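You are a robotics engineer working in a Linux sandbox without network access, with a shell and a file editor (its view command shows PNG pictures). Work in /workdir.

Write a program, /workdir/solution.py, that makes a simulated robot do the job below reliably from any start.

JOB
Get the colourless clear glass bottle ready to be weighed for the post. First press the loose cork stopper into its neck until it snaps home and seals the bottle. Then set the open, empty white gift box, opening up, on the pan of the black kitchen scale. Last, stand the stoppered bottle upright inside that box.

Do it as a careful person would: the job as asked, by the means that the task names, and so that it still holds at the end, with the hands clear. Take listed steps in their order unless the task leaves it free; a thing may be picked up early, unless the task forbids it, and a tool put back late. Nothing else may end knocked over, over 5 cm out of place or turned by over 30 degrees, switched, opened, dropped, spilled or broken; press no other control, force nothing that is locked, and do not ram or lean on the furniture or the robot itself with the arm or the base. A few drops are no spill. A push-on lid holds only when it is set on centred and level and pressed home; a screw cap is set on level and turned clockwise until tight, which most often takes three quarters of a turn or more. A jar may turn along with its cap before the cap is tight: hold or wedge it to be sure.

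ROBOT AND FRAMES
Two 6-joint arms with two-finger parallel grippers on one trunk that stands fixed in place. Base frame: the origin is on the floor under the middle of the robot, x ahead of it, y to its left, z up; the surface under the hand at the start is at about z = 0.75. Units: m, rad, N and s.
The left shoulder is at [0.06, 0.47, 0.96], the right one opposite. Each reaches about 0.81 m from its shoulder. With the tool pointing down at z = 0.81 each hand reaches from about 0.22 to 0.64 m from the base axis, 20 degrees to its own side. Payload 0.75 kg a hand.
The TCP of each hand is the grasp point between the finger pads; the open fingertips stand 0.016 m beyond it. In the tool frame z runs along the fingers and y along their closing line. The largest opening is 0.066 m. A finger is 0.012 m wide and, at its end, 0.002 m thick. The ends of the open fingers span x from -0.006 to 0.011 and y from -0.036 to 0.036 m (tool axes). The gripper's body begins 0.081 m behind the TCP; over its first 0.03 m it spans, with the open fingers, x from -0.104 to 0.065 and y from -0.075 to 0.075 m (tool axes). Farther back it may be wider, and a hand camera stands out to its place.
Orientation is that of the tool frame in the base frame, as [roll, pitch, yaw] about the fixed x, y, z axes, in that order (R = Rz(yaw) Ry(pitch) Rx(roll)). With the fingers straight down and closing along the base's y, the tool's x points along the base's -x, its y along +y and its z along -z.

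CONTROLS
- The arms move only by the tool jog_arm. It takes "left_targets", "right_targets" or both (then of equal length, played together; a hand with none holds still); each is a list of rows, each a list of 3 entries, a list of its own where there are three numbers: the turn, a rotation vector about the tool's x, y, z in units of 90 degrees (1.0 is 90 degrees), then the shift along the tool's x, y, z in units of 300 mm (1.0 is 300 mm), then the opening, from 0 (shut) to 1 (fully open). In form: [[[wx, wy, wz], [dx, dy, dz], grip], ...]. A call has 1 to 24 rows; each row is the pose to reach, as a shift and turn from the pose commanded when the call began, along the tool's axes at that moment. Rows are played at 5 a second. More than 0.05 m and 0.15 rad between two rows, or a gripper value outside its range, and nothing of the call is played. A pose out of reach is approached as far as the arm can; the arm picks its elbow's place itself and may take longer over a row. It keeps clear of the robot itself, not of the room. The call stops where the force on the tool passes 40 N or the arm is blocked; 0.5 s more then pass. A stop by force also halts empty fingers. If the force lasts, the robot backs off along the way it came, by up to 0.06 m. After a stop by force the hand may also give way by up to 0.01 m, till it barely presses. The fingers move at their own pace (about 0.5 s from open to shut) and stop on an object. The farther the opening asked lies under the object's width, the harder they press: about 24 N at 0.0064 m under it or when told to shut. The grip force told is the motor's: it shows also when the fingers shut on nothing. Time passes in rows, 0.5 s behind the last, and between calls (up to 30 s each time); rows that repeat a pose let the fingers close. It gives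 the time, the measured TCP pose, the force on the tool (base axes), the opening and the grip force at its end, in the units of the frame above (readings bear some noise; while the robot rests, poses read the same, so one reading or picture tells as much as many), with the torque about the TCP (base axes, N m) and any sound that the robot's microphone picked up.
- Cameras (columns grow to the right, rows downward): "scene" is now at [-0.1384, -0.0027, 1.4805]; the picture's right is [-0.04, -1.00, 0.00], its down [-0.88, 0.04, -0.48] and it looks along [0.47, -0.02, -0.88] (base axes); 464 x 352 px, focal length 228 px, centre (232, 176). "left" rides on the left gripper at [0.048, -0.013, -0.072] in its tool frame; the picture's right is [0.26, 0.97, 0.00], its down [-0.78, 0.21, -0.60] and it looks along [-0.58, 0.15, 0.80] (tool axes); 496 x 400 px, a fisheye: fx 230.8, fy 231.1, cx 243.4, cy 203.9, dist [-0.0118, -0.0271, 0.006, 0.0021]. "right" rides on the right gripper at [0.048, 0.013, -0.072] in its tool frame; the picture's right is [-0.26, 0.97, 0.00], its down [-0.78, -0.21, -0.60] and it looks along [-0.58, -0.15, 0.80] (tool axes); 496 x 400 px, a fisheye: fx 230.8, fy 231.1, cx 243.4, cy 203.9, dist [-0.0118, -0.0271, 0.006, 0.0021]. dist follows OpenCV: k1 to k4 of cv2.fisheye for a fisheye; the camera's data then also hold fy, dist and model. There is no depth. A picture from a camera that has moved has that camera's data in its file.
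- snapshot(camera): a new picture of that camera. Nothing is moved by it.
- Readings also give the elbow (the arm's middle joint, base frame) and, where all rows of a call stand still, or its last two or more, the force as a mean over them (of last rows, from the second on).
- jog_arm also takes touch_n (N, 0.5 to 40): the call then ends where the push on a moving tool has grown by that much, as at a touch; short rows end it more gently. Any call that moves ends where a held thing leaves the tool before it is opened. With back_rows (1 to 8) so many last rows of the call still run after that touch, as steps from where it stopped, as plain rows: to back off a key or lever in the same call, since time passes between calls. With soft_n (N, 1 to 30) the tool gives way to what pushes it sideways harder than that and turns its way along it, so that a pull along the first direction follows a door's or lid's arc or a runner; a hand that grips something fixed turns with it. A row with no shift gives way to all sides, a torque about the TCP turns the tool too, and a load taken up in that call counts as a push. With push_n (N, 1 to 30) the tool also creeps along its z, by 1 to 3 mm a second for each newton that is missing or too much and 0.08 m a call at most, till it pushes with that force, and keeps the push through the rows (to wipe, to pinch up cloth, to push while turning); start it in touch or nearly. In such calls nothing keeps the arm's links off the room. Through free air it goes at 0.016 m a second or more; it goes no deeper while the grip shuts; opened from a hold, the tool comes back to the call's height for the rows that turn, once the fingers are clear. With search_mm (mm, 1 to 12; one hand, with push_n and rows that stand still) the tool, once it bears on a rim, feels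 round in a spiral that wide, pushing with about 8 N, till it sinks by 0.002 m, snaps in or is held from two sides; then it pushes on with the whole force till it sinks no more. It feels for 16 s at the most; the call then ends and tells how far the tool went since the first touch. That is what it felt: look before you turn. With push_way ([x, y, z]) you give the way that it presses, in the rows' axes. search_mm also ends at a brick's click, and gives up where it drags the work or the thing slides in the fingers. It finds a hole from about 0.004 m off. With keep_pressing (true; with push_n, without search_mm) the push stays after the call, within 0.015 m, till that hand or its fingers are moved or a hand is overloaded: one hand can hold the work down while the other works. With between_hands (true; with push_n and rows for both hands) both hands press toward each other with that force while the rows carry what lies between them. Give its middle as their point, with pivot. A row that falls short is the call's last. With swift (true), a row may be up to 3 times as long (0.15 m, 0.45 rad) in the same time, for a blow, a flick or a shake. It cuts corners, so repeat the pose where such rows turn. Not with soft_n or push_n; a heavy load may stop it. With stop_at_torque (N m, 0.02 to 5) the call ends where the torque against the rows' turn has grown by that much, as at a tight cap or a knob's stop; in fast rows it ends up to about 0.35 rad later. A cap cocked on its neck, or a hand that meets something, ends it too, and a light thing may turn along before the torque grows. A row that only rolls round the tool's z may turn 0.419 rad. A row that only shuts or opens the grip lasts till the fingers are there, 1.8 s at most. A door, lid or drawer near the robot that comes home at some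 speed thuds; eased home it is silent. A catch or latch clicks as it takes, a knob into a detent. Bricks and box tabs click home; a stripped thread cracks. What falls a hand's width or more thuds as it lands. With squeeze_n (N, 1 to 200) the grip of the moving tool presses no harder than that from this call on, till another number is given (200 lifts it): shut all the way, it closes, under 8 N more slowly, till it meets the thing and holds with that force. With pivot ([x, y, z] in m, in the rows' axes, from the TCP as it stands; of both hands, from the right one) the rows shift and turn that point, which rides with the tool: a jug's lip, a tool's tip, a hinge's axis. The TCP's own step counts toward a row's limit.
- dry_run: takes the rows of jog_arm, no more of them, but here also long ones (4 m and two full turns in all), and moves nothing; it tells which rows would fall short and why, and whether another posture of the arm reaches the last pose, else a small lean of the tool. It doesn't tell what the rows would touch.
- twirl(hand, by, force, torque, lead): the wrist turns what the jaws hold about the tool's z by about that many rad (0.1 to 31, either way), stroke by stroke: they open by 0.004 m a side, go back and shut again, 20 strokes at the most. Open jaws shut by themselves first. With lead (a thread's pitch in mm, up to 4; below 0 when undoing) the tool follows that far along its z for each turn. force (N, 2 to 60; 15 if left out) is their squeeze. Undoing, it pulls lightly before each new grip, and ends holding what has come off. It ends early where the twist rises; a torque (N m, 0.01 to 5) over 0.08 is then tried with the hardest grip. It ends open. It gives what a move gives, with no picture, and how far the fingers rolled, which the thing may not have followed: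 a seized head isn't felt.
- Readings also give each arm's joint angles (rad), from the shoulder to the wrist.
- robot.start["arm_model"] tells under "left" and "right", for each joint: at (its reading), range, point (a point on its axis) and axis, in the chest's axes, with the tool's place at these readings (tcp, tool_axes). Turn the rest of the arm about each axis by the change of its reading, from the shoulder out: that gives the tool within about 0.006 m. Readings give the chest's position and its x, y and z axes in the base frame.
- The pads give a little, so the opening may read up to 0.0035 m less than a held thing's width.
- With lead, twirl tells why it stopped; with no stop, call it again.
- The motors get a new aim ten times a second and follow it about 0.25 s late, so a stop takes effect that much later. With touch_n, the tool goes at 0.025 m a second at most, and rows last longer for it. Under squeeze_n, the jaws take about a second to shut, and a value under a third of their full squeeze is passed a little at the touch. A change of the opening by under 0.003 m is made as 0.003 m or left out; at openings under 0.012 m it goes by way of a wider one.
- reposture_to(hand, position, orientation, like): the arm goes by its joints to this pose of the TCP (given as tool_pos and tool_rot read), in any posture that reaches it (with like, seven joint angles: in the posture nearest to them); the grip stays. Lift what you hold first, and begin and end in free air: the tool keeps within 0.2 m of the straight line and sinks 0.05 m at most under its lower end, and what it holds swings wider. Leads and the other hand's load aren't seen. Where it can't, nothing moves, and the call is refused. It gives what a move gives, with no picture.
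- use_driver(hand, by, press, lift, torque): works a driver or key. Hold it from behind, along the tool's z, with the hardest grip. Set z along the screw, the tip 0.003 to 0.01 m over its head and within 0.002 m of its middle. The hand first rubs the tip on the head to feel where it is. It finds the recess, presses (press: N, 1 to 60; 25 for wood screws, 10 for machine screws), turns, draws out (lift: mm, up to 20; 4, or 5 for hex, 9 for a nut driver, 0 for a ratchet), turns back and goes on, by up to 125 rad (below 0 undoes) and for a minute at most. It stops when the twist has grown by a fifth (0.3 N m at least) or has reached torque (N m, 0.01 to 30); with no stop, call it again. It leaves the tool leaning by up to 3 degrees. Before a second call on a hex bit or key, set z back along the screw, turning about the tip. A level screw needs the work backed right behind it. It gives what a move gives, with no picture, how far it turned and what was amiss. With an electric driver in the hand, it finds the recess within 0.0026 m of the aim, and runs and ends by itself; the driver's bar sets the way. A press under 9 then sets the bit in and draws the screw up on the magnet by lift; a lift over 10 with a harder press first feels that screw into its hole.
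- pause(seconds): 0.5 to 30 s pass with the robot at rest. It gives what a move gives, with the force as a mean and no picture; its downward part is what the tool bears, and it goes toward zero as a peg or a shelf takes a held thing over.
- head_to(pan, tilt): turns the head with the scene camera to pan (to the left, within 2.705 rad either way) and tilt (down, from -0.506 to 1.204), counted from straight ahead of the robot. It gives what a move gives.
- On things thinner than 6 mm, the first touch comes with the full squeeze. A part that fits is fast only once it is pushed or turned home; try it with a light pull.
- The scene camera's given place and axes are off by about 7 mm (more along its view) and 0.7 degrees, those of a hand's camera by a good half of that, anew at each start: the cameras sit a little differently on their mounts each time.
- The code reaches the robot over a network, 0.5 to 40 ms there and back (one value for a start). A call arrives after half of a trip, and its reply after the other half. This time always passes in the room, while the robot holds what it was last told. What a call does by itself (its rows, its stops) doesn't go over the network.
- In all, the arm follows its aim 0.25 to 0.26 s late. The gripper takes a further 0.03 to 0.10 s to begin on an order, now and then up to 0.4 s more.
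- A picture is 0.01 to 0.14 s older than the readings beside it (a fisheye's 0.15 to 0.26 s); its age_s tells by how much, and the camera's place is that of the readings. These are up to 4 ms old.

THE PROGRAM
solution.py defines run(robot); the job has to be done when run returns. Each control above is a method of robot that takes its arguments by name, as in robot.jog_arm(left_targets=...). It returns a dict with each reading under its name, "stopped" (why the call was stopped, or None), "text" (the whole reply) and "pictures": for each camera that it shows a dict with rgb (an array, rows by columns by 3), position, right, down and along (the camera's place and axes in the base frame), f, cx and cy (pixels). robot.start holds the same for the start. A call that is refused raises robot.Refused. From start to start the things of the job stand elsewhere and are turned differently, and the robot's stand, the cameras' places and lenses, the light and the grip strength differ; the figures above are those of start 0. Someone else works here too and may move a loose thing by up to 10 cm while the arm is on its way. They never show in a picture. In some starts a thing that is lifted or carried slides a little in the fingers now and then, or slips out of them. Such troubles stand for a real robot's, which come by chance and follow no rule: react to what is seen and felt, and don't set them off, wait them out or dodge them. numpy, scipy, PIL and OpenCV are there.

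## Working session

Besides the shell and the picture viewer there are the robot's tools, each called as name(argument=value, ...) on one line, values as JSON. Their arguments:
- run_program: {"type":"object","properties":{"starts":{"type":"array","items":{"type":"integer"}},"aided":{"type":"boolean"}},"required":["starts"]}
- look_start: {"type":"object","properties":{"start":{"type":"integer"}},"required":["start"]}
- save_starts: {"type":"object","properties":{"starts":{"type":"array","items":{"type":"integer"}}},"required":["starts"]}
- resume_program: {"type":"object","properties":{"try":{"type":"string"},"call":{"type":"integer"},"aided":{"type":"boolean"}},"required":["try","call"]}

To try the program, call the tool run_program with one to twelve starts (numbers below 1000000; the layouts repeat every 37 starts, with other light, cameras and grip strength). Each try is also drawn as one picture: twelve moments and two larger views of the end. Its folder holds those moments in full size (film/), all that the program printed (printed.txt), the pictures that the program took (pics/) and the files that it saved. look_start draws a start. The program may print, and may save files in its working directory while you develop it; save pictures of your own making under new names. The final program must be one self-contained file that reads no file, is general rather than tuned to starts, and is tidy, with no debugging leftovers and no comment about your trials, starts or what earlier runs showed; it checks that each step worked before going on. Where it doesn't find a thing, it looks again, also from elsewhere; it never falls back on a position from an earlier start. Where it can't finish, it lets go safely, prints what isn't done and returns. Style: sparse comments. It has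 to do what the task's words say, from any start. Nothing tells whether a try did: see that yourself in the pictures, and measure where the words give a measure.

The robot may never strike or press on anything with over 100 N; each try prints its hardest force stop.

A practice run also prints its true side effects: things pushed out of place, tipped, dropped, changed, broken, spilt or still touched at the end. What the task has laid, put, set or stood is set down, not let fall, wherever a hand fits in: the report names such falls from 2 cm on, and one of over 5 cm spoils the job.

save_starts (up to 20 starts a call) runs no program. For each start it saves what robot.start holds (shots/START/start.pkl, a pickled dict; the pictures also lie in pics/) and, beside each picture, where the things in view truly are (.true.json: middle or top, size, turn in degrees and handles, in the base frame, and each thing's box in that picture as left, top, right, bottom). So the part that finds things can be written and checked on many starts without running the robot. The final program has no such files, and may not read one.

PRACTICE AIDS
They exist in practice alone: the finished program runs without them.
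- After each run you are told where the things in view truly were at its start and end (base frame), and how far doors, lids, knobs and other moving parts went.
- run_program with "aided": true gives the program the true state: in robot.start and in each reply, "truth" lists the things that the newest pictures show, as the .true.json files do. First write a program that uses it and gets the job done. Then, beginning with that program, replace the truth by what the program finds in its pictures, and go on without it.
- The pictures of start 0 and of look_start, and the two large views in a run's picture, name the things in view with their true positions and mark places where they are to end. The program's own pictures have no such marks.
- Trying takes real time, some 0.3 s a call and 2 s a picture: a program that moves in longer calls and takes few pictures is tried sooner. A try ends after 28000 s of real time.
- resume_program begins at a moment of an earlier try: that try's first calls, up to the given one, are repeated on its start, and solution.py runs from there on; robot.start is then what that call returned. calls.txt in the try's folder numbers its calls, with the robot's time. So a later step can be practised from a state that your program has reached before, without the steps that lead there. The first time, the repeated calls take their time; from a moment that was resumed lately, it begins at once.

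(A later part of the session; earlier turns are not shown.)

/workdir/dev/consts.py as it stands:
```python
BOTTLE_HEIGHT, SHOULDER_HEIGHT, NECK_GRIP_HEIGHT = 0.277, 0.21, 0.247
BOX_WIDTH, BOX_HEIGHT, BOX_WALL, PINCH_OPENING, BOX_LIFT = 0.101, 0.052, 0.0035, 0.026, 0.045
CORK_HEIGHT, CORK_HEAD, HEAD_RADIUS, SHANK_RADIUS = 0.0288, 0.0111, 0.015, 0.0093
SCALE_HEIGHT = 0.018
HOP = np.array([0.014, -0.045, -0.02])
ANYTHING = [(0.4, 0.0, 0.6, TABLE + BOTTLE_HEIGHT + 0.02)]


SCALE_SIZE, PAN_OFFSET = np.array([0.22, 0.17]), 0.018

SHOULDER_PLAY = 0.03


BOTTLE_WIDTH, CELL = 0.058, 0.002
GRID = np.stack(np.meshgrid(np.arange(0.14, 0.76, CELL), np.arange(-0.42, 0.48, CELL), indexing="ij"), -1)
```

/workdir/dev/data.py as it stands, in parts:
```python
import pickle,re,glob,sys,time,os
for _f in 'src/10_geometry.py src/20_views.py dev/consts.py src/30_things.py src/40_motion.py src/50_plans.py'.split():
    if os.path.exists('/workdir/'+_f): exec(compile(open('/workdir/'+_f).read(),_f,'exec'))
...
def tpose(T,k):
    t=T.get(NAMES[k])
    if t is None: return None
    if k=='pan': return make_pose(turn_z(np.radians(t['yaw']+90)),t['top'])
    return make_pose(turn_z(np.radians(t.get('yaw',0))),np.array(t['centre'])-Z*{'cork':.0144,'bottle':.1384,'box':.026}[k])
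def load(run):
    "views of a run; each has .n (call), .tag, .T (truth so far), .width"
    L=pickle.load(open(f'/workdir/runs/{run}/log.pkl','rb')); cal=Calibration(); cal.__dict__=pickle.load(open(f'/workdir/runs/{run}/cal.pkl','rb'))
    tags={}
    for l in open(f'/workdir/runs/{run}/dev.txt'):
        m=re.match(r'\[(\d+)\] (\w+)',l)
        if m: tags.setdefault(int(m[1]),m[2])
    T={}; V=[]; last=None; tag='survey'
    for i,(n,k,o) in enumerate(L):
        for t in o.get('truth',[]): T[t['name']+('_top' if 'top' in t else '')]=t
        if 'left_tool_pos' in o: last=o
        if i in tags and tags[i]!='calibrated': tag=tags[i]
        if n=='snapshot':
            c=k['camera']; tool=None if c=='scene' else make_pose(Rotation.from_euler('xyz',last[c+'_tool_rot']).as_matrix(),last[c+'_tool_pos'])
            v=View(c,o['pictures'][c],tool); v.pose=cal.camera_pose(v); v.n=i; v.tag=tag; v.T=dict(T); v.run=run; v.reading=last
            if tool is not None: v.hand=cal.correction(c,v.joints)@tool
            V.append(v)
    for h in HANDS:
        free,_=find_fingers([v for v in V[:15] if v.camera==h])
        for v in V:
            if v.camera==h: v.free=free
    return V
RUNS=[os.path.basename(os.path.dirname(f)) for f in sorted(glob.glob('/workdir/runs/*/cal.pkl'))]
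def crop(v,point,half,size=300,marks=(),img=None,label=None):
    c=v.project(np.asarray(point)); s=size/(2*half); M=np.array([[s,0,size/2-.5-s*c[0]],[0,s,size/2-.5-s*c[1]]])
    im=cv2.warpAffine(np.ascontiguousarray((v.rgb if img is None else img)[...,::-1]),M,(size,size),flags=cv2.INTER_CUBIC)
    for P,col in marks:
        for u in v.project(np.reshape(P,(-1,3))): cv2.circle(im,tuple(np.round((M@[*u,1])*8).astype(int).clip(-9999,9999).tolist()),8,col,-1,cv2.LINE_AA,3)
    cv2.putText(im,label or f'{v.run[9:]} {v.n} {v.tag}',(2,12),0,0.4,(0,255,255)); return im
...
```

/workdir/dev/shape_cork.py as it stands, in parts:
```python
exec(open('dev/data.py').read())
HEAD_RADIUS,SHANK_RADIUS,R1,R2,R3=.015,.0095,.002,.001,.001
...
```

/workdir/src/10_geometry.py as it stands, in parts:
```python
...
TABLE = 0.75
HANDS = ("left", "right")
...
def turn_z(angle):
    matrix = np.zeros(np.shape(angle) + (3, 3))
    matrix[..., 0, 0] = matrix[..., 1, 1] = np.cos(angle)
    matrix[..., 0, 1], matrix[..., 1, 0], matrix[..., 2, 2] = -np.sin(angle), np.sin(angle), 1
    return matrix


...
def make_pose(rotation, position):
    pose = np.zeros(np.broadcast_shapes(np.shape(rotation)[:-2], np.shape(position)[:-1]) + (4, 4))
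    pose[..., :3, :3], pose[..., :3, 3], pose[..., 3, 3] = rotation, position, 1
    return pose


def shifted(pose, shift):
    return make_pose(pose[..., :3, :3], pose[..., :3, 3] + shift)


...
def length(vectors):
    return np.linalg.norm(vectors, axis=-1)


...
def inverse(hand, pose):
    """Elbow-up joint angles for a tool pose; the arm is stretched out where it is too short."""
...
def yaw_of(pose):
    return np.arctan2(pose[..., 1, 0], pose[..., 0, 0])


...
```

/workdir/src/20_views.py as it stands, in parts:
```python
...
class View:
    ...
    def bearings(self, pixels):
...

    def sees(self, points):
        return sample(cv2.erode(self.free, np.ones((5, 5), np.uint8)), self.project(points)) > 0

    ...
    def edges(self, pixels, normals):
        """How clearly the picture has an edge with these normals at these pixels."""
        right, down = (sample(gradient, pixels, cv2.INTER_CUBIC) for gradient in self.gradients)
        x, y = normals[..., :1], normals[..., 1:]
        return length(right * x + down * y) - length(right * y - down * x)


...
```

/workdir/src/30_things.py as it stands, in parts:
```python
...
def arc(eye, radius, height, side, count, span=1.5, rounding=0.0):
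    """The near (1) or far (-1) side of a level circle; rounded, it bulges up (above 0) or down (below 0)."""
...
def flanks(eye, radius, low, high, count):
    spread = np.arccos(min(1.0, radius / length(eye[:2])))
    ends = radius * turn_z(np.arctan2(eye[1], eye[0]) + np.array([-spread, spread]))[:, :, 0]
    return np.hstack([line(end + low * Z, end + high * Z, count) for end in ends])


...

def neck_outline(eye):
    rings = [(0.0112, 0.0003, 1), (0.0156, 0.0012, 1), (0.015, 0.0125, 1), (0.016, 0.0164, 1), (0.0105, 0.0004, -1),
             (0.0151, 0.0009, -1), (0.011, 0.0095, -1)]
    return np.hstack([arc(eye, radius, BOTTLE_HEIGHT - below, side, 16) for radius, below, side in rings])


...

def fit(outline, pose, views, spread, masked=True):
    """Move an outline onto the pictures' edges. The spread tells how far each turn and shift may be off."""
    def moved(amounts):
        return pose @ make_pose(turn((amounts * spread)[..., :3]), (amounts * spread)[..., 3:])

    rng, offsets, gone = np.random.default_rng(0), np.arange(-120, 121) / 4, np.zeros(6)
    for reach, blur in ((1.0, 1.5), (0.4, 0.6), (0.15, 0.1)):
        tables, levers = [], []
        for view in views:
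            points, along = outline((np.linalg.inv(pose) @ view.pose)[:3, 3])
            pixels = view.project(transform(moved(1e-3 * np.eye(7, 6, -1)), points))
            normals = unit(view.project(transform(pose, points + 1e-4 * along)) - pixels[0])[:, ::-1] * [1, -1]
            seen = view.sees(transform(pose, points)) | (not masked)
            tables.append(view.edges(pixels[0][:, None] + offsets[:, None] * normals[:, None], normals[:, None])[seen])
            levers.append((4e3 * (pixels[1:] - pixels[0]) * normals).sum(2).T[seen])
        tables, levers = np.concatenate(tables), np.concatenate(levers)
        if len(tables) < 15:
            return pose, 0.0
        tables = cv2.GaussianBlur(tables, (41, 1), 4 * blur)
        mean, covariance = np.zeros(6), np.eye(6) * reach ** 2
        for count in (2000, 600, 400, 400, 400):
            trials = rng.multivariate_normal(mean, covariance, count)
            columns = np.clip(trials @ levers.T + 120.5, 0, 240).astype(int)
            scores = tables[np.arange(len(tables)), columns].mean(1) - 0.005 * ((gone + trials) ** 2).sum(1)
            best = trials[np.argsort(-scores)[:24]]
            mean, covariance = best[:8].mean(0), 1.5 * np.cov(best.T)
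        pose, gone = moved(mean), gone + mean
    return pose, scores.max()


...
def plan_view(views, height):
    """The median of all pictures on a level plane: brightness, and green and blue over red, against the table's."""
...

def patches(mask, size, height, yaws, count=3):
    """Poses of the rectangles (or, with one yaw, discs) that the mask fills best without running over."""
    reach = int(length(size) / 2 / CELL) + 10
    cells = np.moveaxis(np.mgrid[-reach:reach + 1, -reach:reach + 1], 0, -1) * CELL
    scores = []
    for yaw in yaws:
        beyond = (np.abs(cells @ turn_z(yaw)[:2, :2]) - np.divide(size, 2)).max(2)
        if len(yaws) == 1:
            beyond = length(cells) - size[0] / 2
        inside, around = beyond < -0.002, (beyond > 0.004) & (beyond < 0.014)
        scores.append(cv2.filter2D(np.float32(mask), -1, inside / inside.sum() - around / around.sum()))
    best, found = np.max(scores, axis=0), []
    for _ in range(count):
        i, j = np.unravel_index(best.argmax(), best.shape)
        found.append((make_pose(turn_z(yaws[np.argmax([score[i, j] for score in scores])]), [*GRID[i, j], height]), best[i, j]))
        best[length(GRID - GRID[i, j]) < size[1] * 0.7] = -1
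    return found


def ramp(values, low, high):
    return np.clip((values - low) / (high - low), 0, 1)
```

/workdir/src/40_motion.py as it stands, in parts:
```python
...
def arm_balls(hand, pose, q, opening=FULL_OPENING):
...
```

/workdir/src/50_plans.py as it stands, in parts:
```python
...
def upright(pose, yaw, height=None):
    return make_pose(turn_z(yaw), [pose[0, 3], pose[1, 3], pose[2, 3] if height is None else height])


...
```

View /workdir/v/m.png

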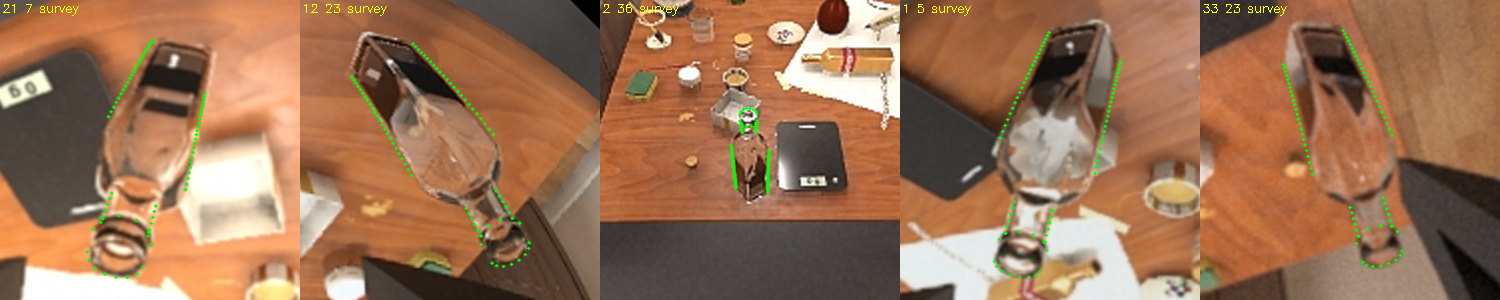

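```bash
cd /workdir
python3 - <<'E'
s=open('src/30_things.py').read()
s=s[:s.index('def neck_outline(')]+'''def collar_outline(eye):
    return np.hstack([arc(eye, 0.015, BOTTLE_HEIGHT - 0.0125, 1, 16), arc(eye, 0.016, BOTTLE_HEIGHT - 0.0164, 1, 16)])


def neck_outline(eye):
    rings = [(0.0112, 0.0003, 1), (0.0156, 0.0012, 1), (0.0105, 0.0004, -1), (0.0151, 0.0009, -1), (0.011, 0.0095, -1)]
    return np.hstack([collar_outline(eye)] + [arc(eye, r, BOTTLE_HEIGHT - below, side, 16) for r, below, side in rings])


def head_outline(eye, under):
    top = under + CORK_HEAD
    return np.hstack([arc(eye, HEAD_RADIUS, top, -np.sign(eye[2] - top), 24, rounding=0.002),
                      arc(eye, HEAD_RADIUS, under, np.sign(eye[2] - under), 24, rounding=-0.0014),
                      flanks(eye, HEAD_RADIUS, under + 0.002, top - 0.002, 5)])


def cork_outline(eye):
    under = CORK_HEIGHT - CORK_HEAD
    shank = np.hstack([arc(eye, SHANK_RADIUS, 0, np.sign(eye[2]), 20, rounding=-0.002),
                       flanks(eye, SHANK_RADIUS, 0.002, under, 10)])
    rays = eye - shank[0]
    at_head = shank[0] + rays * (under - shank[0, :, 2:]) / rays[:, 2:]
    return np.hstack([head_outline(eye, under), shank[:, (length(at_head[:, :2]) > HEAD_RADIUS) | (eye[2] < under)]])


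def corked_outline(eye):
    return np.hstack([head_outline(eye, BOTTLE_HEIGHT), arc(eye, 0.016, BOTTLE_HEIGHT - 0.0164, 1, 10)])


'''+s[s.index('def fit('):]
s=s.replace("(amounts * spread)[..., :3]), (amounts * spread)[..., 3:])","amounts[..., :3] * spread[:3]), amounts[..., 3:] * spread[3:])")
s=s.replace('''def fit(outline, pose, views, spread, masked=True):
    """Move an outline onto the pictures' edges. The spread tells how far each turn and shift may be off."""
''','''def fit(outline, pose, views, shift=0.003, rise=0.002, yaw=0.0, lean=0.0, masked=True):
    """Move an outline, which may be off by about so much, onto the pictures' edges: its pose and its score."""
    spread = np.array([lean, lean, yaw, shift, shift, rise])

''')
s=s.replace("return pose, 0.0","return pose, np.nan")
s+='''def best_fit(outline, poses, views, **spread):
    best, most = None, FOUND
    for pose in poses:
        pose, score = fit(outline, pose, views, **spread)
        if score > 0.2:
            pose, score = fit(outline, pose, views, **spread)
        if score > most:
            best, most = pose, score
    return best


def find_scale(views):
    """The scale's x points from its display to its pan."""
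    light, _, blue = plan_view(views, TABLE + SCALE_HEIGHT)
    places = patches(ramp(light, 0.8, 0.5) * ramp(blue, 0.15, 0.3), SCALE_SIZE, TABLE, 3)
    places += patches(ramp(blue, 0.15, 0.3), SCALE_SIZE, TABLE, 3)
    scale = best_fit(scale_outline, places, views, shift=0.005, yaw=0.05)
    if scale is not None:
        local = (GRID - scale[:2, 3]) @ scale[:2, :2]
        ends = [np.percentile(light[(np.abs(local - [x, 0]) < [0.012, 0.03]).all(2)], 40) for x in (-0.085, 0.085)]
        return upright(scale, yaw_of(scale) + np.pi * np.argmax(ends))
    return None


def find_box(views):
    places = []
    for floor in (TABLE, TABLE + SCALE_HEIGHT):
        light, _, blue = plan_view(views, floor + BOX_HEIGHT)
        places += patches(ramp(light, 0.45, 0.7) * ramp(blue, 0.15, 0.35), [BOX_WIDTH] * 2, floor, 3)
    return best_fit(box_outline, places, views, shift=0.004, rise=0.004, yaw=0.06, lean=0.05)


def find_bottle(views):
    """Its thick foot looks dark from all sides."""
    light, _, blue = plan_view(views, TABLE + 0.008)
    places = patches(ramp(light, 0.9, 0.55) * ramp(blue, 0.5, 0.3), [BOTTLE_WIDTH] * 2, TABLE, 8)
    places = [upright(place, yaw_of(place) + more) for place in places for more in (0, np.pi / 4)]
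    return best_fit(bottle_outline, places, views, shift=0.006, rise=0.001, yaw=0.25)


def find_cork(views):
    """It may stand, or lie on its side after a fall."""
    _, green, blue = plan_view(views, TABLE + CORK_HEIGHT)
    places = patches(ramp(green, 0.02, 0.1) * ramp(blue - green, 0.1, 0.02), [2 * HEAD_RADIUS], TABLE, 8)
    return best_fit(cork_outline, places, views, rise=0.001)


'''
a=s.index('def patches('); b=s.index('def ramp(')
s=s[:a]+'''def patches(mask, size, height, count):
    """Poses of the rectangles, or with one size the discs, that the mask fills best without running over."""
    reach = int(length(size) / 2 / CELL) + 10
    cells = np.moveaxis(np.mgrid[-reach:reach + 1, -reach:reach + 1], 0, -1) * CELL
    yaws, scores = np.radians(range(0, 180, 6) if len(size) == 2 else [0]), []
    for yaw in yaws:
        extent = np.abs(cells @ turn_z(yaw)[:2, :2]) if len(size) == 2 else length(cells)[..., None]
        beyond = (extent - np.divide(size, 2)).max(2)
        inside, around = beyond < -0.002, (beyond > 0.004) & (beyond < 0.014)
        scores.append(cv2.filter2D(np.float32(mask), -1, inside / inside.sum() - around / around.sum()))
    best, yaws, found = np.max(scores, axis=0), yaws[np.argmax(scores, axis=0)], []
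    for _ in range(count):
        cell = np.unravel_index(best.argmax(), best.shape)
        found.append(make_pose(turn_z(yaws[cell]), [*GRID[cell], height]))
        best[length(GRID - GRID[cell]) < 0.6 * size[-1]] = -1
    return found


'''+s[b:]
open('src/30_things.py','w').write(s)
s=open('src/20_views.py').read()
s=s.replace('''    def sees(self''','''    def hide(self, centres, radii):
        rays = self.bearings(np.dstack(np.indices(self.free.shape)[::-1])) @ self.pose[:3, :3].T
        towards = centres - self.pose[:3, 3]
        self.free = self.free * (rays @ towards.T < np.sqrt(np.abs(length(towards) ** 2 - radii ** 2))).all(2)

    def sees(self''')
open('src/20_views.py','w').write(s)
s=open('dev/data.py').read()
s=s.replace("    return V\n","""    return V
def hide(v):
    for h in HANDS:
        if h!=v.camera:
            P=make_pose(Rotation.from_euler('xyz',v.reading[h+'_tool_rot']).as_matrix(),v.reading[h+'_tool_pos']); v.hide(*arm_balls(h,P,inverse(h,P)))
    return v
""")
open('dev/data.py','w').write(s)
E
echo 'FOUND = 0.4

' >> dev/consts.py
cat > dev/tcheck.py <<'E'
exec(open('dev/data.py').read())
import collections
R=collections.defaultdict(list); rng=np.random.default_rng(0)
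for r in RUNS[5:]:
    V=load(r)
    def ev(name,k,out,v,**kw):
        P0=tpose(v.T,k)
        if k=='pan': P0=shifted(P0,-.018*P0[:3,0]-.018*Z)
        P0=shifted(P0,off); P,s=fit(out,P0,[v],**kw)
        f=[fit(out,shifted(P0,turn_z(rng.random()*6.3)[:,0]*rng.uniform(.03,.1)),[v],**kw)[1] for _ in range(3)]
        R[name].append((s,np.nanmax(f+[0]),length((P-P0)[:2,3])*1e3))
    for v in V[:15]: hide(v)
    t=time.time(); F={'pan':find_scale(V[:15]),'box':find_box(V[:15]),'bottle':find_bottle(V[:15]),'cork':find_cork(V[:15])}; F['pan']=shifted(F['pan'],.018*F['pan'][:3,0]+.018*Z)
    print(r,*[(P-tpose(V[14].T,k))[:3,3]*1e3 for k,P in F.items()],round(time.time()-t)); off=(F['bottle']-tpose(V[14].T,'bottle'))[:3,3]
    prev=None
    for v in V[15:]:
        own=v.camera in HANDS and v.tag!=prev; prev=v.tag
        if v.tag in('cork8','cork4','cork0'): ev(v.tag,'cork',cork_outline,v)
        if v.tag in('box8','box4','box0','boxset') and own: ev(v.tag,'box',box_outline,v,yaw=.04,masked=v.tag!='box0')
        if v.tag in('bot7','bot4','bot0','after','up','above','back') and own: ev(v.tag,'bottle',corked_outline,v)
        if v.tag in('neck',): ev('nocork','bottle',corked_outline,v)
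        if v.tag=='down' and v.camera=='left': ev('collar','bottle',collar_outline,v,shift=.002,rise=.001)
        if v.tag=='carry' and v.camera=='scene': hide(v); ev('scale/scene','pan',scale_outline,v,yaw=.02); ev('heldbox/scene','box',box_outline,v,yaw=.04,lean=.05); ev('bottle/scene','bottle',bottle_outline,v)
        if v.tag in('over','box') and v.reading.get(v.camera+'_gripper_width',1)>.06: hide(v); n='scene' if v.camera=='scene' else 'other'; ev('box/'+n,'box',box_outline,v,yaw=.03); ev('heldbottle/'+n,'bottle',bottle_outline,v,lean=.02,rise=.004)
for k,x in R.items(): x=np.array(x); print(f'{k:16} n{len(x)} true',np.sort(x[:,0].round(2))[:5].tolist(),'false max',x[:,1].max().round(2),'err max',x[:,2].max().round(1))
E
python3 dev/tcheck.py 2>&1 | sed 's/  */ /g'; grep -h -B2 -A1 "heard" runs/008_*/dev.txt | grep press | awk '{printf "%s ", $9}'; grep -B2 MOVED runs/008_start8/dev.txt | cut -c1-140
```

```text
008_start1 [ 2.6 -1.6 -2.1] [ 5. -1.6 -0.2] [ 4.2 -1.7 0.6] [ 4.5 -0.8 0.7] 10
008_start33 [-5.3 1.6 -3.1] [-4.2 1.1 -1. ] [-4.2 0.3 -0.7] [-5. 0.6 1.1] 9
008_start35 [-1.5 0.7 -2.9] [-1. 1.3 -1.3] [-0.9 0.5 0.1] [-1.9 1.9 0.4] 9
008_start8 [ 1.1 1.1 -1.7] [1.4 2.1 0.1] [0.4 2.3 0.6] [0. 1.9 1.1] 10
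cork8 n4 true [0.87, 0.89, 0.89, 0.89] false max 0.38 err max 2.6
cork4 n4 true [0.84, 0.89, 0.92, 0.98] false max 0.33 err max 2.5
cork0 n4 true [0.86, 0.9, 0.95, 1.13] false max 0.37 err max 3.5
nocork n12 true [0.4, 0.44, 0.49, 0.53, 0.54] false max 0.55 err max 6.9
collar n20 true [0.88, 0.93, 0.94, 0.95, 0.97] false max 0.45 err max 3.2
up n4 true [0.89, 0.92, 1.15, 1.22] false max 0.41 err max 2.2
above n4 true [1.13, 1.15, 1.15, 1.24] false max 0.5 err max 2.0
after n4 true [0.88, 0.98, 1.06, 1.2] false max 0.54 err max 3.1
box8 n7 true [1.35, 1.36, 1.47, 1.52, 1.66] false max 0.46 err max 2.2
box4 n7 true [1.16, 1.23, 1.24, 1.26, 1.27] false max 0.7 err max 4.7
box0 n6 true [0.22, 0.55, 0.71, 0.76, 0.85] false max 0.37 err max 2.8
scale/scene n6 true [0.71, 1.03, 1.06, 1.08, 1.29] false max 0.74 err max 3.1
heldbox/scene n6 true [0.67, 0.72, 1.17, 1.21, 1.23] false max 0.76 err max 2.2
bottle/scene n6 true [0.66, 0.67, 0.71, 0.74, 0.77] false max 0.38 err max 7.5
boxset n6 true [1.34, 1.4, 1.42, 1.55, 1.56] false max 0.34 err max 1.3
bot7 n4 true [0.81, 0.92, 1.02, 1.28] false max 0.46 err max 1.1
bot4 n4 true [0.69, 0.71, 0.71, 0.95] false max 0.44 err max 1.3
bot0 n4 true [0.57, 0.6, 0.66, 0.67] false max 0.28 err max 4.3
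box/scene n4 true [0.97, 0.98, 1.09, 1.09] false max 0.39 err max 2.9
heldbottle/scene n4 true [0.65, 0.7, 0.72, 0.79] false max 0.38 err max 3.8
box/other n4 true [1.03, 1.08, 1.14, 1.23] false max 0.55 err max 2.4
heldbottle/other n4 true [0.45, 0.74, 0.75, nan] false max 0.73 err max 8.0
back n4 true [0.84, 0.86, 0.89, 0.91] false max 0.39 err max 1.5
-13] -15] -16] -9] -7] -6] -18] -20] -21] -13] -15] -16] [167] box8 [0.5553, 0.0044, 0.8707] ld [2, 2, -1] F [-18, -18, 3] 0.0659 ([0.52, 0.038, 0.776], 0) ([0.372, 0.073, 0.888], 0)
[170] box4 [0.5558, 0.0067, 0.8272] ld [0, -3, -6] F [5, 5, 4] 0.0259 ([0.485, 0.08, 0.776], 0) ([0.372, 0.073, 0.888], 0)
[170] MOVED
```

```bash
cd /workdir && ls . src dev runs && cat src/10_geometry.py dev/consts.py
```

```text
.:
dev
dump.py
mont.py
mont2.py
old
pics
runs
shots
solution.py
src
start0
v

dev:
base0.py
base1.py
consts.py
data.py
e1.py
e2.py
e3.py
e4.py
e5.py
geo.py
jl.py
kin.py
kin2.py
map.pkl
map2.pkl
mont.py
sfm.py
sfm1.pkl
sfm2.py
sfm3.pkl
sfm3.py
sfm4.py
shape_cork.py
shape_neck.py
stiff.py
tcal.py
tcheck.py
tips.py
tplan.py
wrap.py

runs:
003_start2
004_start17
004_start2
004_start21
005_start12
005_start2
005_start21
006_start12
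006_start2
007_start12
008_start1
008_start33
008_start35
008_start8

src:
10_geometry.py
20_views.py
30_things.py
40_motion.py
50_plans.py
"""Cork the clear bottle, set the gift box on the scale and stand the bottle in the box."""
import functools
import itertools

import cv2
import numpy as np
from scipy.optimize import least_squares
from scipy.spatial.transform import Rotation

TABLE = 0.75
HANDS = ("left", "right")
OTHER = {"left": "right", "right": "left"}
SIDE = {"left": 1, "right": -1}
SHOULDER = {hand: np.array([0.06, 0.47 * SIDE[hand], 0.96]) for hand in HANDS}
UPPER_ARM, FOREARM, HAND_LENGTH, ELBOW_KINK = 0.3058, 0.3, 0.2, 0.196
JOINT_MIN = np.array([-2.9, -1.7, 0.55, -2.8, 0.2, -2.8])
JOINT_MAX = np.array([2.9, 1.1, 3.0, 2.8, 2.08, 2.8])
FULL_OPENING = 0.066
FINGERTIPS = np.array([[0.0085, -0.0337, 0.016], [0.0085, 0.0337, 0.016]])
STAND_FRONT, STAND_TOP = 0.17, 0.85
Z = np.array([0.0, 0.0, 1.0])

# x, y, z, heading, tilt and roll of the left hand, mirrored for the right; the last is the parking pose.
SURVEY = [(0.27, 0.28, 1.14, -50, 38, 0), (0.22, 0.10, 1.14, -30, 25, 0), (0.31, 0.17, 1.14, 5, 8, 0),
          (0.42, 0.06, 1.17, -60, 45, 130), (0.45, 0.16, 1.13, -25, 12, 0), (0.47, 0.22, 1.13, -110, 18, 0),
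          (0.40, 0.36, 1.13, -75, 28, 0)]


class Trouble(Exception):
    """A step did not work out."""


# Geometry. A pose is a 4x4 matrix in the base frame; most functions also take stacks of them.

def turn(vector):
    return Rotation.from_rotvec(vector).as_matrix()


def turn_vector(matrix):
    return Rotation.from_matrix(matrix).as_rotvec()


def turn_z(angle):
    matrix = np.zeros(np.shape(angle) + (3, 3))
    matrix[..., 0, 0] = matrix[..., 1, 1] = np.cos(angle)
    matrix[..., 0, 1], matrix[..., 1, 0], matrix[..., 2, 2] = -np.sin(angle), np.sin(angle), 1
    return matrix


def turn_y(angle):
    return turn_z(angle)[..., [1, 2, 0], :][..., [1, 2, 0]]


def make_pose(rotation, position):
    pose = np.zeros(np.broadcast_shapes(np.shape(rotation)[:-2], np.shape(position)[:-1]) + (4, 4))
    pose[..., :3, :3], pose[..., :3, 3], pose[..., 3, 3] = rotation, position, 1
    return pose


def shifted(pose, shift):
    return make_pose(pose[..., :3, :3], pose[..., :3, 3] + shift)


def backed(pose, distance):
    return shifted(pose, -distance * pose[..., :3, 2])


def transform(pose, points):
    return np.asarray(points) @ np.swapaxes(pose[..., :3, :3], -1, -2) + pose[..., None, :3, 3]


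def length(vectors):
    return np.linalg.norm(vectors, axis=-1)


def unit(vectors):
    return vectors / (length(vectors)[..., None] + 1e-12)


def combinations(*ranges):
    return np.array(np.meshgrid(*ranges, indexing="ij")).reshape(len(ranges), -1)


def elbow_of(hand, q):
    return SHOULDER[hand] + UPPER_ARM * (turn_z(q[..., 0]) @ turn_y(q[..., 1] + ELBOW_KINK))[..., 2]


def forward(hand, q):
    forearm = turn_z(q[..., 0]) @ turn_y(q[..., 1] + q[..., 2])
    tool = forearm @ turn_z(q[..., 3]) @ turn_y(q[..., 4]) @ turn_z(q[..., 5])
    return make_pose(tool, elbow_of(hand, q) + FOREARM * forearm[..., 2] + HAND_LENGTH * tool[..., 2])


def inverse(hand, pose):
    """Elbow-up joint angles for a tool pose; the arm is stretched out where it is too short."""
    wrist = backed(pose, HAND_LENGTH)[..., :3, 3] - SHOULDER[hand]
    reach = np.clip(length(wrist), 0.05, UPPER_ARM + FOREARM - 1e-6)
    swing = np.arctan2(wrist[..., 1], wrist[..., 0])
    rise = np.arccos((UPPER_ARM ** 2 + reach ** 2 - FOREARM ** 2) / (2 * UPPER_ARM * reach))
    shoulder = np.arccos(unit(wrist)[..., 2]) - rise - ELBOW_KINK
    elbow = np.arccos((reach ** 2 - UPPER_ARM ** 2 - FOREARM ** 2) / (2 * UPPER_ARM * FOREARM)) + ELBOW_KINK
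    rest = turn_y(-shoulder - elbow) @ turn_z(-swing) @ pose[..., :3, :3]
    return np.stack([swing, shoulder, elbow, np.arctan2(rest[..., 1, 2], rest[..., 0, 2]),
                     np.arccos(np.clip(rest[..., 2, 2], -1, 1)), np.arctan2(rest[..., 2, 1], -rest[..., 2, 0])], -1)


def hand_pose(point, heading, tilt, roll=0.0, depth=0.0):
    """The tool leaning toward a heading, with the point between its pads, this deep behind the TCP."""
    rotation = turn_z(heading) @ turn_y(np.pi - tilt) @ turn_z(roll)
    return make_pose(rotation, point - rotation @ [0.0025, 0, -depth])


def outward(hand, pose):
    return np.arctan2(pose[..., 1, 3] - SHOULDER[hand][1], pose[..., 0, 3] - SHOULDER[hand][0])


def yaw_of(pose):
    return np.arctan2(pose[..., 1, 0], pose[..., 0, 0])


def wrapped(angle, period=2 * np.pi):
    return (angle + period / 2) % period - period / 2


def gap(a, b):
    """Distance and angle between two poses."""
    cosine = ((a * b)[..., :3, :3].sum((-1, -2)) - 1) / 2
    return length((a - b)[..., :3, 3]), np.arccos(np.clip(cosine, -1, 1))


def straight(a, b, step):
    distance, angle = gap(a, b)
    shares = np.linspace(0, 1, 2 + int(max(distance, 0.33 * angle) / step))[1:, None]
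    twist = turn_vector(b[:3, :3] @ a[:3, :3].T)
    return list(make_pose(turn(shares * twist) @ a[:3, :3], a[:3, 3] + shares * (b - a)[:3, 3]))


def by_joints(hand, a, b):
    for count in itertools.count(2):
        poses = forward(hand, np.linspace(a, b, count))
        if (np.max(gap(poses[1:], poses[:-1]), axis=1) < [0.04, 0.125]).all():
            return list(poses[1:])


BOTTLE_HEIGHT, SHOULDER_HEIGHT, NECK_GRIP_HEIGHT = 0.277, 0.21, 0.247
BOX_WIDTH, BOX_HEIGHT, BOX_WALL, PINCH_OPENING, BOX_LIFT = 0.101, 0.052, 0.0035, 0.026, 0.045
CORK_HEIGHT, CORK_HEAD, HEAD_RADIUS, SHANK_RADIUS = 0.0288, 0.0111, 0.015, 0.0093
SCALE_HEIGHT = 0.018
HOP = np.array([0.014, -0.045, -0.02])
ANYTHING = [(0.4, 0.0, 0.6, TABLE + BOTTLE_HEIGHT + 0.02)]


SCALE_SIZE, PAN_OFFSET = np.array([0.22, 0.17]), 0.018

SHOULDER_PLAY = 0.03


BOTTLE_WIDTH, CELL = 0.058, 0.002
GRID = np.stack(np.meshgrid(np.arange(0.14, 0.76, CELL), np.arange(-0.42, 0.48, CELL), indexing="ij"), -1)


FOUND = 0.4
```

```bash
cd /workdir && cat src/20_views.py
```

```text
# Pictures and self-calibration.

class View:
    """One picture with its lens and the pose of its camera."""

    def __init__(self, camera, picture, tool=None):
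        self.camera, self.tool, self.rgb = camera, tool, np.asarray(picture["rgb"])
        self.joints = None if tool is None else inverse(camera, tool)
        self.free = np.ones(self.rgb.shape[:2], np.uint8)
        axes = np.array([picture["right"], picture["down"], picture["along"]], float).T
        self.pose = self.read_pose = make_pose(Rotation.from_matrix(axes).as_matrix(), picture["position"])
        self.focal = np.array([picture["f"], picture.get("fy", picture["f"])])
        self.centre = np.array([picture["cx"], picture["cy"]]) - 0.5
        self.lens = np.r_[picture["dist"][::-1], 1.0] if picture.get("model") == "fisheye" else None

    def project(self, points):
        local = (points - self.pose[:3, 3]) @ self.pose[:3, :3]
        if self.lens is None:
            return local[..., :2] / np.maximum(local[..., 2:], 1e-3) * self.focal + self.centre
        angle = np.arctan2(np.hypot(local[..., 0], local[..., 1]), local[..., 2])
        radius = angle * np.polyval(self.lens, angle ** 2)
        return unit(local[..., :2]) * radius[..., None] * self.focal + self.centre

    def bearings(self, pixels):
        flat = (pixels - self.centre) / self.focal
        radius = np.linalg.norm(flat, axis=-1, keepdims=True)
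        angle = np.arctan(radius)
        if self.lens is not None:
            for _ in range(8):
                angle = radius / np.polyval(self.lens, angle ** 2)
        return np.concatenate([unit(flat) * np.sin(angle), np.cos(angle)], -1)

    def hide(self, centres, radii):
        rays = self.bearings(np.dstack(np.indices(self.free.shape)[::-1])) @ self.pose[:3, :3].T
        towards = centres - self.pose[:3, 3]
        self.free = self.free * (rays @ towards.T < np.sqrt(np.abs(length(towards) ** 2 - radii ** 2))).all(2)

    def sees(self, points):
        return sample(cv2.erode(self.free, np.ones((5, 5), np.uint8)), self.project(points)) > 0

    def gradients(self):
        """Colour gradients, scaled by the contrast round about."""
        colour = cv2.GaussianBlur(cv2.cvtColor(self.rgb.astype(np.float32) / 255, cv2.COLOR_RGB2Lab), None, 0.7)
        down, right = np.gradient(colour * np.float32([1, 1.6, 1.2]), axis=(0, 1))
        contrast = np.sqrt(cv2.GaussianBlur((down ** 2 + right ** 2).sum(2), None, 3) + 6)[..., None]
        return right / contrast, down / contrast

    def edges(self, pixels, normals):
        """How clearly the picture has an edge with these normals at these pixels."""
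        right, down = (sample(gradient, pixels, cv2.INTER_CUBIC) for gradient in self.gradients)
        x, y = normals[..., :1], normals[..., 1:]
        return length(right * x + down * y) - length(right * y - down * x)


def sample(image, pixels, method=cv2.INTER_LINEAR):
    values = cv2.remap(image, np.float32(pixels).reshape(len(pixels), -1, 2), None, method)
    return values.reshape(pixels.shape[:-1] + image.shape[2:])


class Calibration:
    """Zero offsets of the joints, and mounting errors of the arms and the cameras."""

    SPREAD = np.array(2 * [[0.015, 0.01, 0.012, 0.04, 0.03, 0.04]]
                      + 2 * [[0.004, 0.004, 0.001, 0.004, 0.004, 0.004]]
                      + 2 * [[0.005, 0.005, 0.005, 0.003, 0.003, 0.004]]
                      + [[0.008, 0.008, 0.008, 0.005, 0.005, 0.007]])

    def __init__(self, values=np.zeros(42)):
        values = values.reshape(7, 6) * self.SPREAD
        errors = [make_pose(turn(row[:3]), row[3:]) for row in values[2:]]
        self.offsets = dict(zip(HANDS, values))
        self.bases = {hand: shifted(error, SHOULDER[hand] - error[:3, :3] @ SHOULDER[hand])
                      for hand, error in zip(HANDS, errors)}
        self.mounts = dict(zip(HANDS + ("scene",), errors[2:]))

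    def correction(self, hand, q):
        true, read = forward(hand, np.array([q + self.offsets[hand], q]))
        return self.bases[hand] @ true @ np.linalg.inv(read)

    def camera_pose(self, view):
        pose = view.read_pose @ self.mounts[view.camera]
        return pose if view.camera == "scene" else self.correction(view.camera, view.joints) @ pose

    def as_read(self, hand, pose):
        return forward(hand, inverse(hand, np.linalg.inv(self.bases[hand]) @ pose) - self.offsets[hand])


def find_fingers(views):
    """What stays dark in all pictures of a hand camera: the mask of the rest, and the fingertips' bearings."""
    red = np.sort([view.rgb[..., 0] for view in views], axis=0)[-2].astype(np.float32)
    limit = 0.5 * (np.percentile(red[150:300, 60:440], 20) + np.median(red[40:120, 150:350]))
    free = cv2.morphologyEx((red > limit).astype(np.uint8), cv2.MORPH_OPEN, np.ones((11, 11), np.uint8))
    tips = []
    for tip, expected in zip(FINGERTIPS, views[0].project(transform(views[0].tool, FINGERTIPS))):
        corner = np.round(expected).astype(int) - 30
        patch = cv2.resize(red[corner[1]:, corner[0]:][:60, :60], None, fx=4, fy=4, interpolation=cv2.INTER_CUBIC)
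        _, labels, stats, _ = cv2.connectedComponentsWithStats((patch < limit).astype(np.uint8))
        pixels = np.argwhere(labels == 1 + stats[1:, cv2.CC_STAT_AREA].argmax())[:, ::-1]
        end = pixels[np.argmin(pixels @ [0.4 * np.sign(tip[1]), 1])]
        tips.append(views[0].bearings(corner + (end + 0.5) / 4 - 0.5))
    return free, np.array(tips)


def features(view):
    grey = cv2.resize(cv2.cvtColor(view.rgb, cv2.COLOR_RGB2GRAY), None, fx=2, fy=2, interpolation=cv2.INTER_CUBIC)
    mask = cv2.resize(cv2.erode(view.free, np.ones((9, 9), np.uint8)), None, fx=2, fy=2)
    points, descriptors = cv2.SIFT_create(2000, contrastThreshold=0.015).detectAndCompute(grey, mask)
    fine = np.array([point.size < 20 for point in points])
    pixels = np.array([point.pt for point in points]) / 2 - 0.375
    return view.bearings(pixels[fine]), np.sqrt(descriptors / descriptors.sum(1, keepdims=True))[fine]


def match_features(views):
    """For each match the two views' numbers and the two bearings."""
    found = [features(view) for view in views]
    pairs, bearings = [], []
    for i, j in itertools.combinations(range(len(views)), 2):
        likeness = found[i][1] @ found[j][1].T
        rows, partner = np.arange(len(likeness)), likeness.argmax(1)
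        best = likeness[rows, partner]
        mutual = likeness.max(0)[partner] <= best
        likeness[rows, partner] = 0
        good = mutual & (1 - best < 0.55 * (1 - likeness.max(1)))
        pairs += [(i, j)] * good.sum()
        bearings.append(np.stack([found[i][0][good], found[j][0][partner[good]]], 1))
    return np.array(pairs), np.concatenate(bearings)


def calibrate(views, tips):
    """Fit the calibration so that matched rays meet, the table is level and the fingertips are where seen."""
    pairs, bearings = match_features(views)
    on_tool = {view.camera: np.linalg.inv(view.tool) @ view.read_pose for view in views if view.camera in HANDS}

    def meeting(calibration, chosen):
        poses = np.array([calibration.camera_pose(view) for view in views])[pairs[chosen]]
        a, b = np.einsum("nkij,nkj->kni", poses[:, :, :3, :3], bearings[chosen])
        base = poses[:, 1, :3, 3] - poses[:, 0, :3, 3]
        normal, across_a, across_b = np.cross(a, b), np.cross(base, a), np.cross(base, b)
        miss = (base * normal).sum(1) / np.sqrt((across_a ** 2 + across_b ** 2).sum(1) + 1e-12)
        parallax = np.linalg.norm(normal, axis=1) + 1e-9
        depth = (across_b * normal).sum(1) / parallax ** 2
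        return miss, poses[:, 0, 2, 3] + depth * a[:, 2] - TABLE, parallax, depth

    def residuals(values, chosen, on_table, noise):
        calibration = Calibration(values)
        miss, height, parallax, depth = meeting(calibration, chosen)
        fingers = [unit(transform(np.linalg.inv(on_tool[hand] @ calibration.mounts[hand]), FINGERTIPS)) - tips[hand]
                   for hand in HANDS]
        errors = np.r_[miss, 0.3 * (height * parallax / depth)[on_table]] / noise
        return np.r_[0.3 * np.sign(errors) * np.sqrt(np.log1p(errors ** 2)), np.ravel(fingers) / 0.002, values]

    values = np.zeros(42)
    for noise in (0.03, 0.008, 0.003, 0.002, 0.002):
        miss, height, parallax, depth = meeting(Calibration(values), slice(None))
        chosen = (np.abs(miss) < 4 * noise) & (depth > 0.1)
        level = np.inf
        if noise < 0.003:
            levels = np.arange(-0.008, 0.008, 0.0005)
            level = max(levels, key=lambda z: np.sum(chosen & (parallax > 0.25) & (np.abs(height - z) < 0.001)))
        on_table = ((np.abs(height - level) < 0.0015) & (parallax > 0.25))[chosen]
        values = least_squares(residuals, values, args=(chosen, on_table, noise), max_nfev=8).x
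    return Calibration(values), chosen.mean()
```

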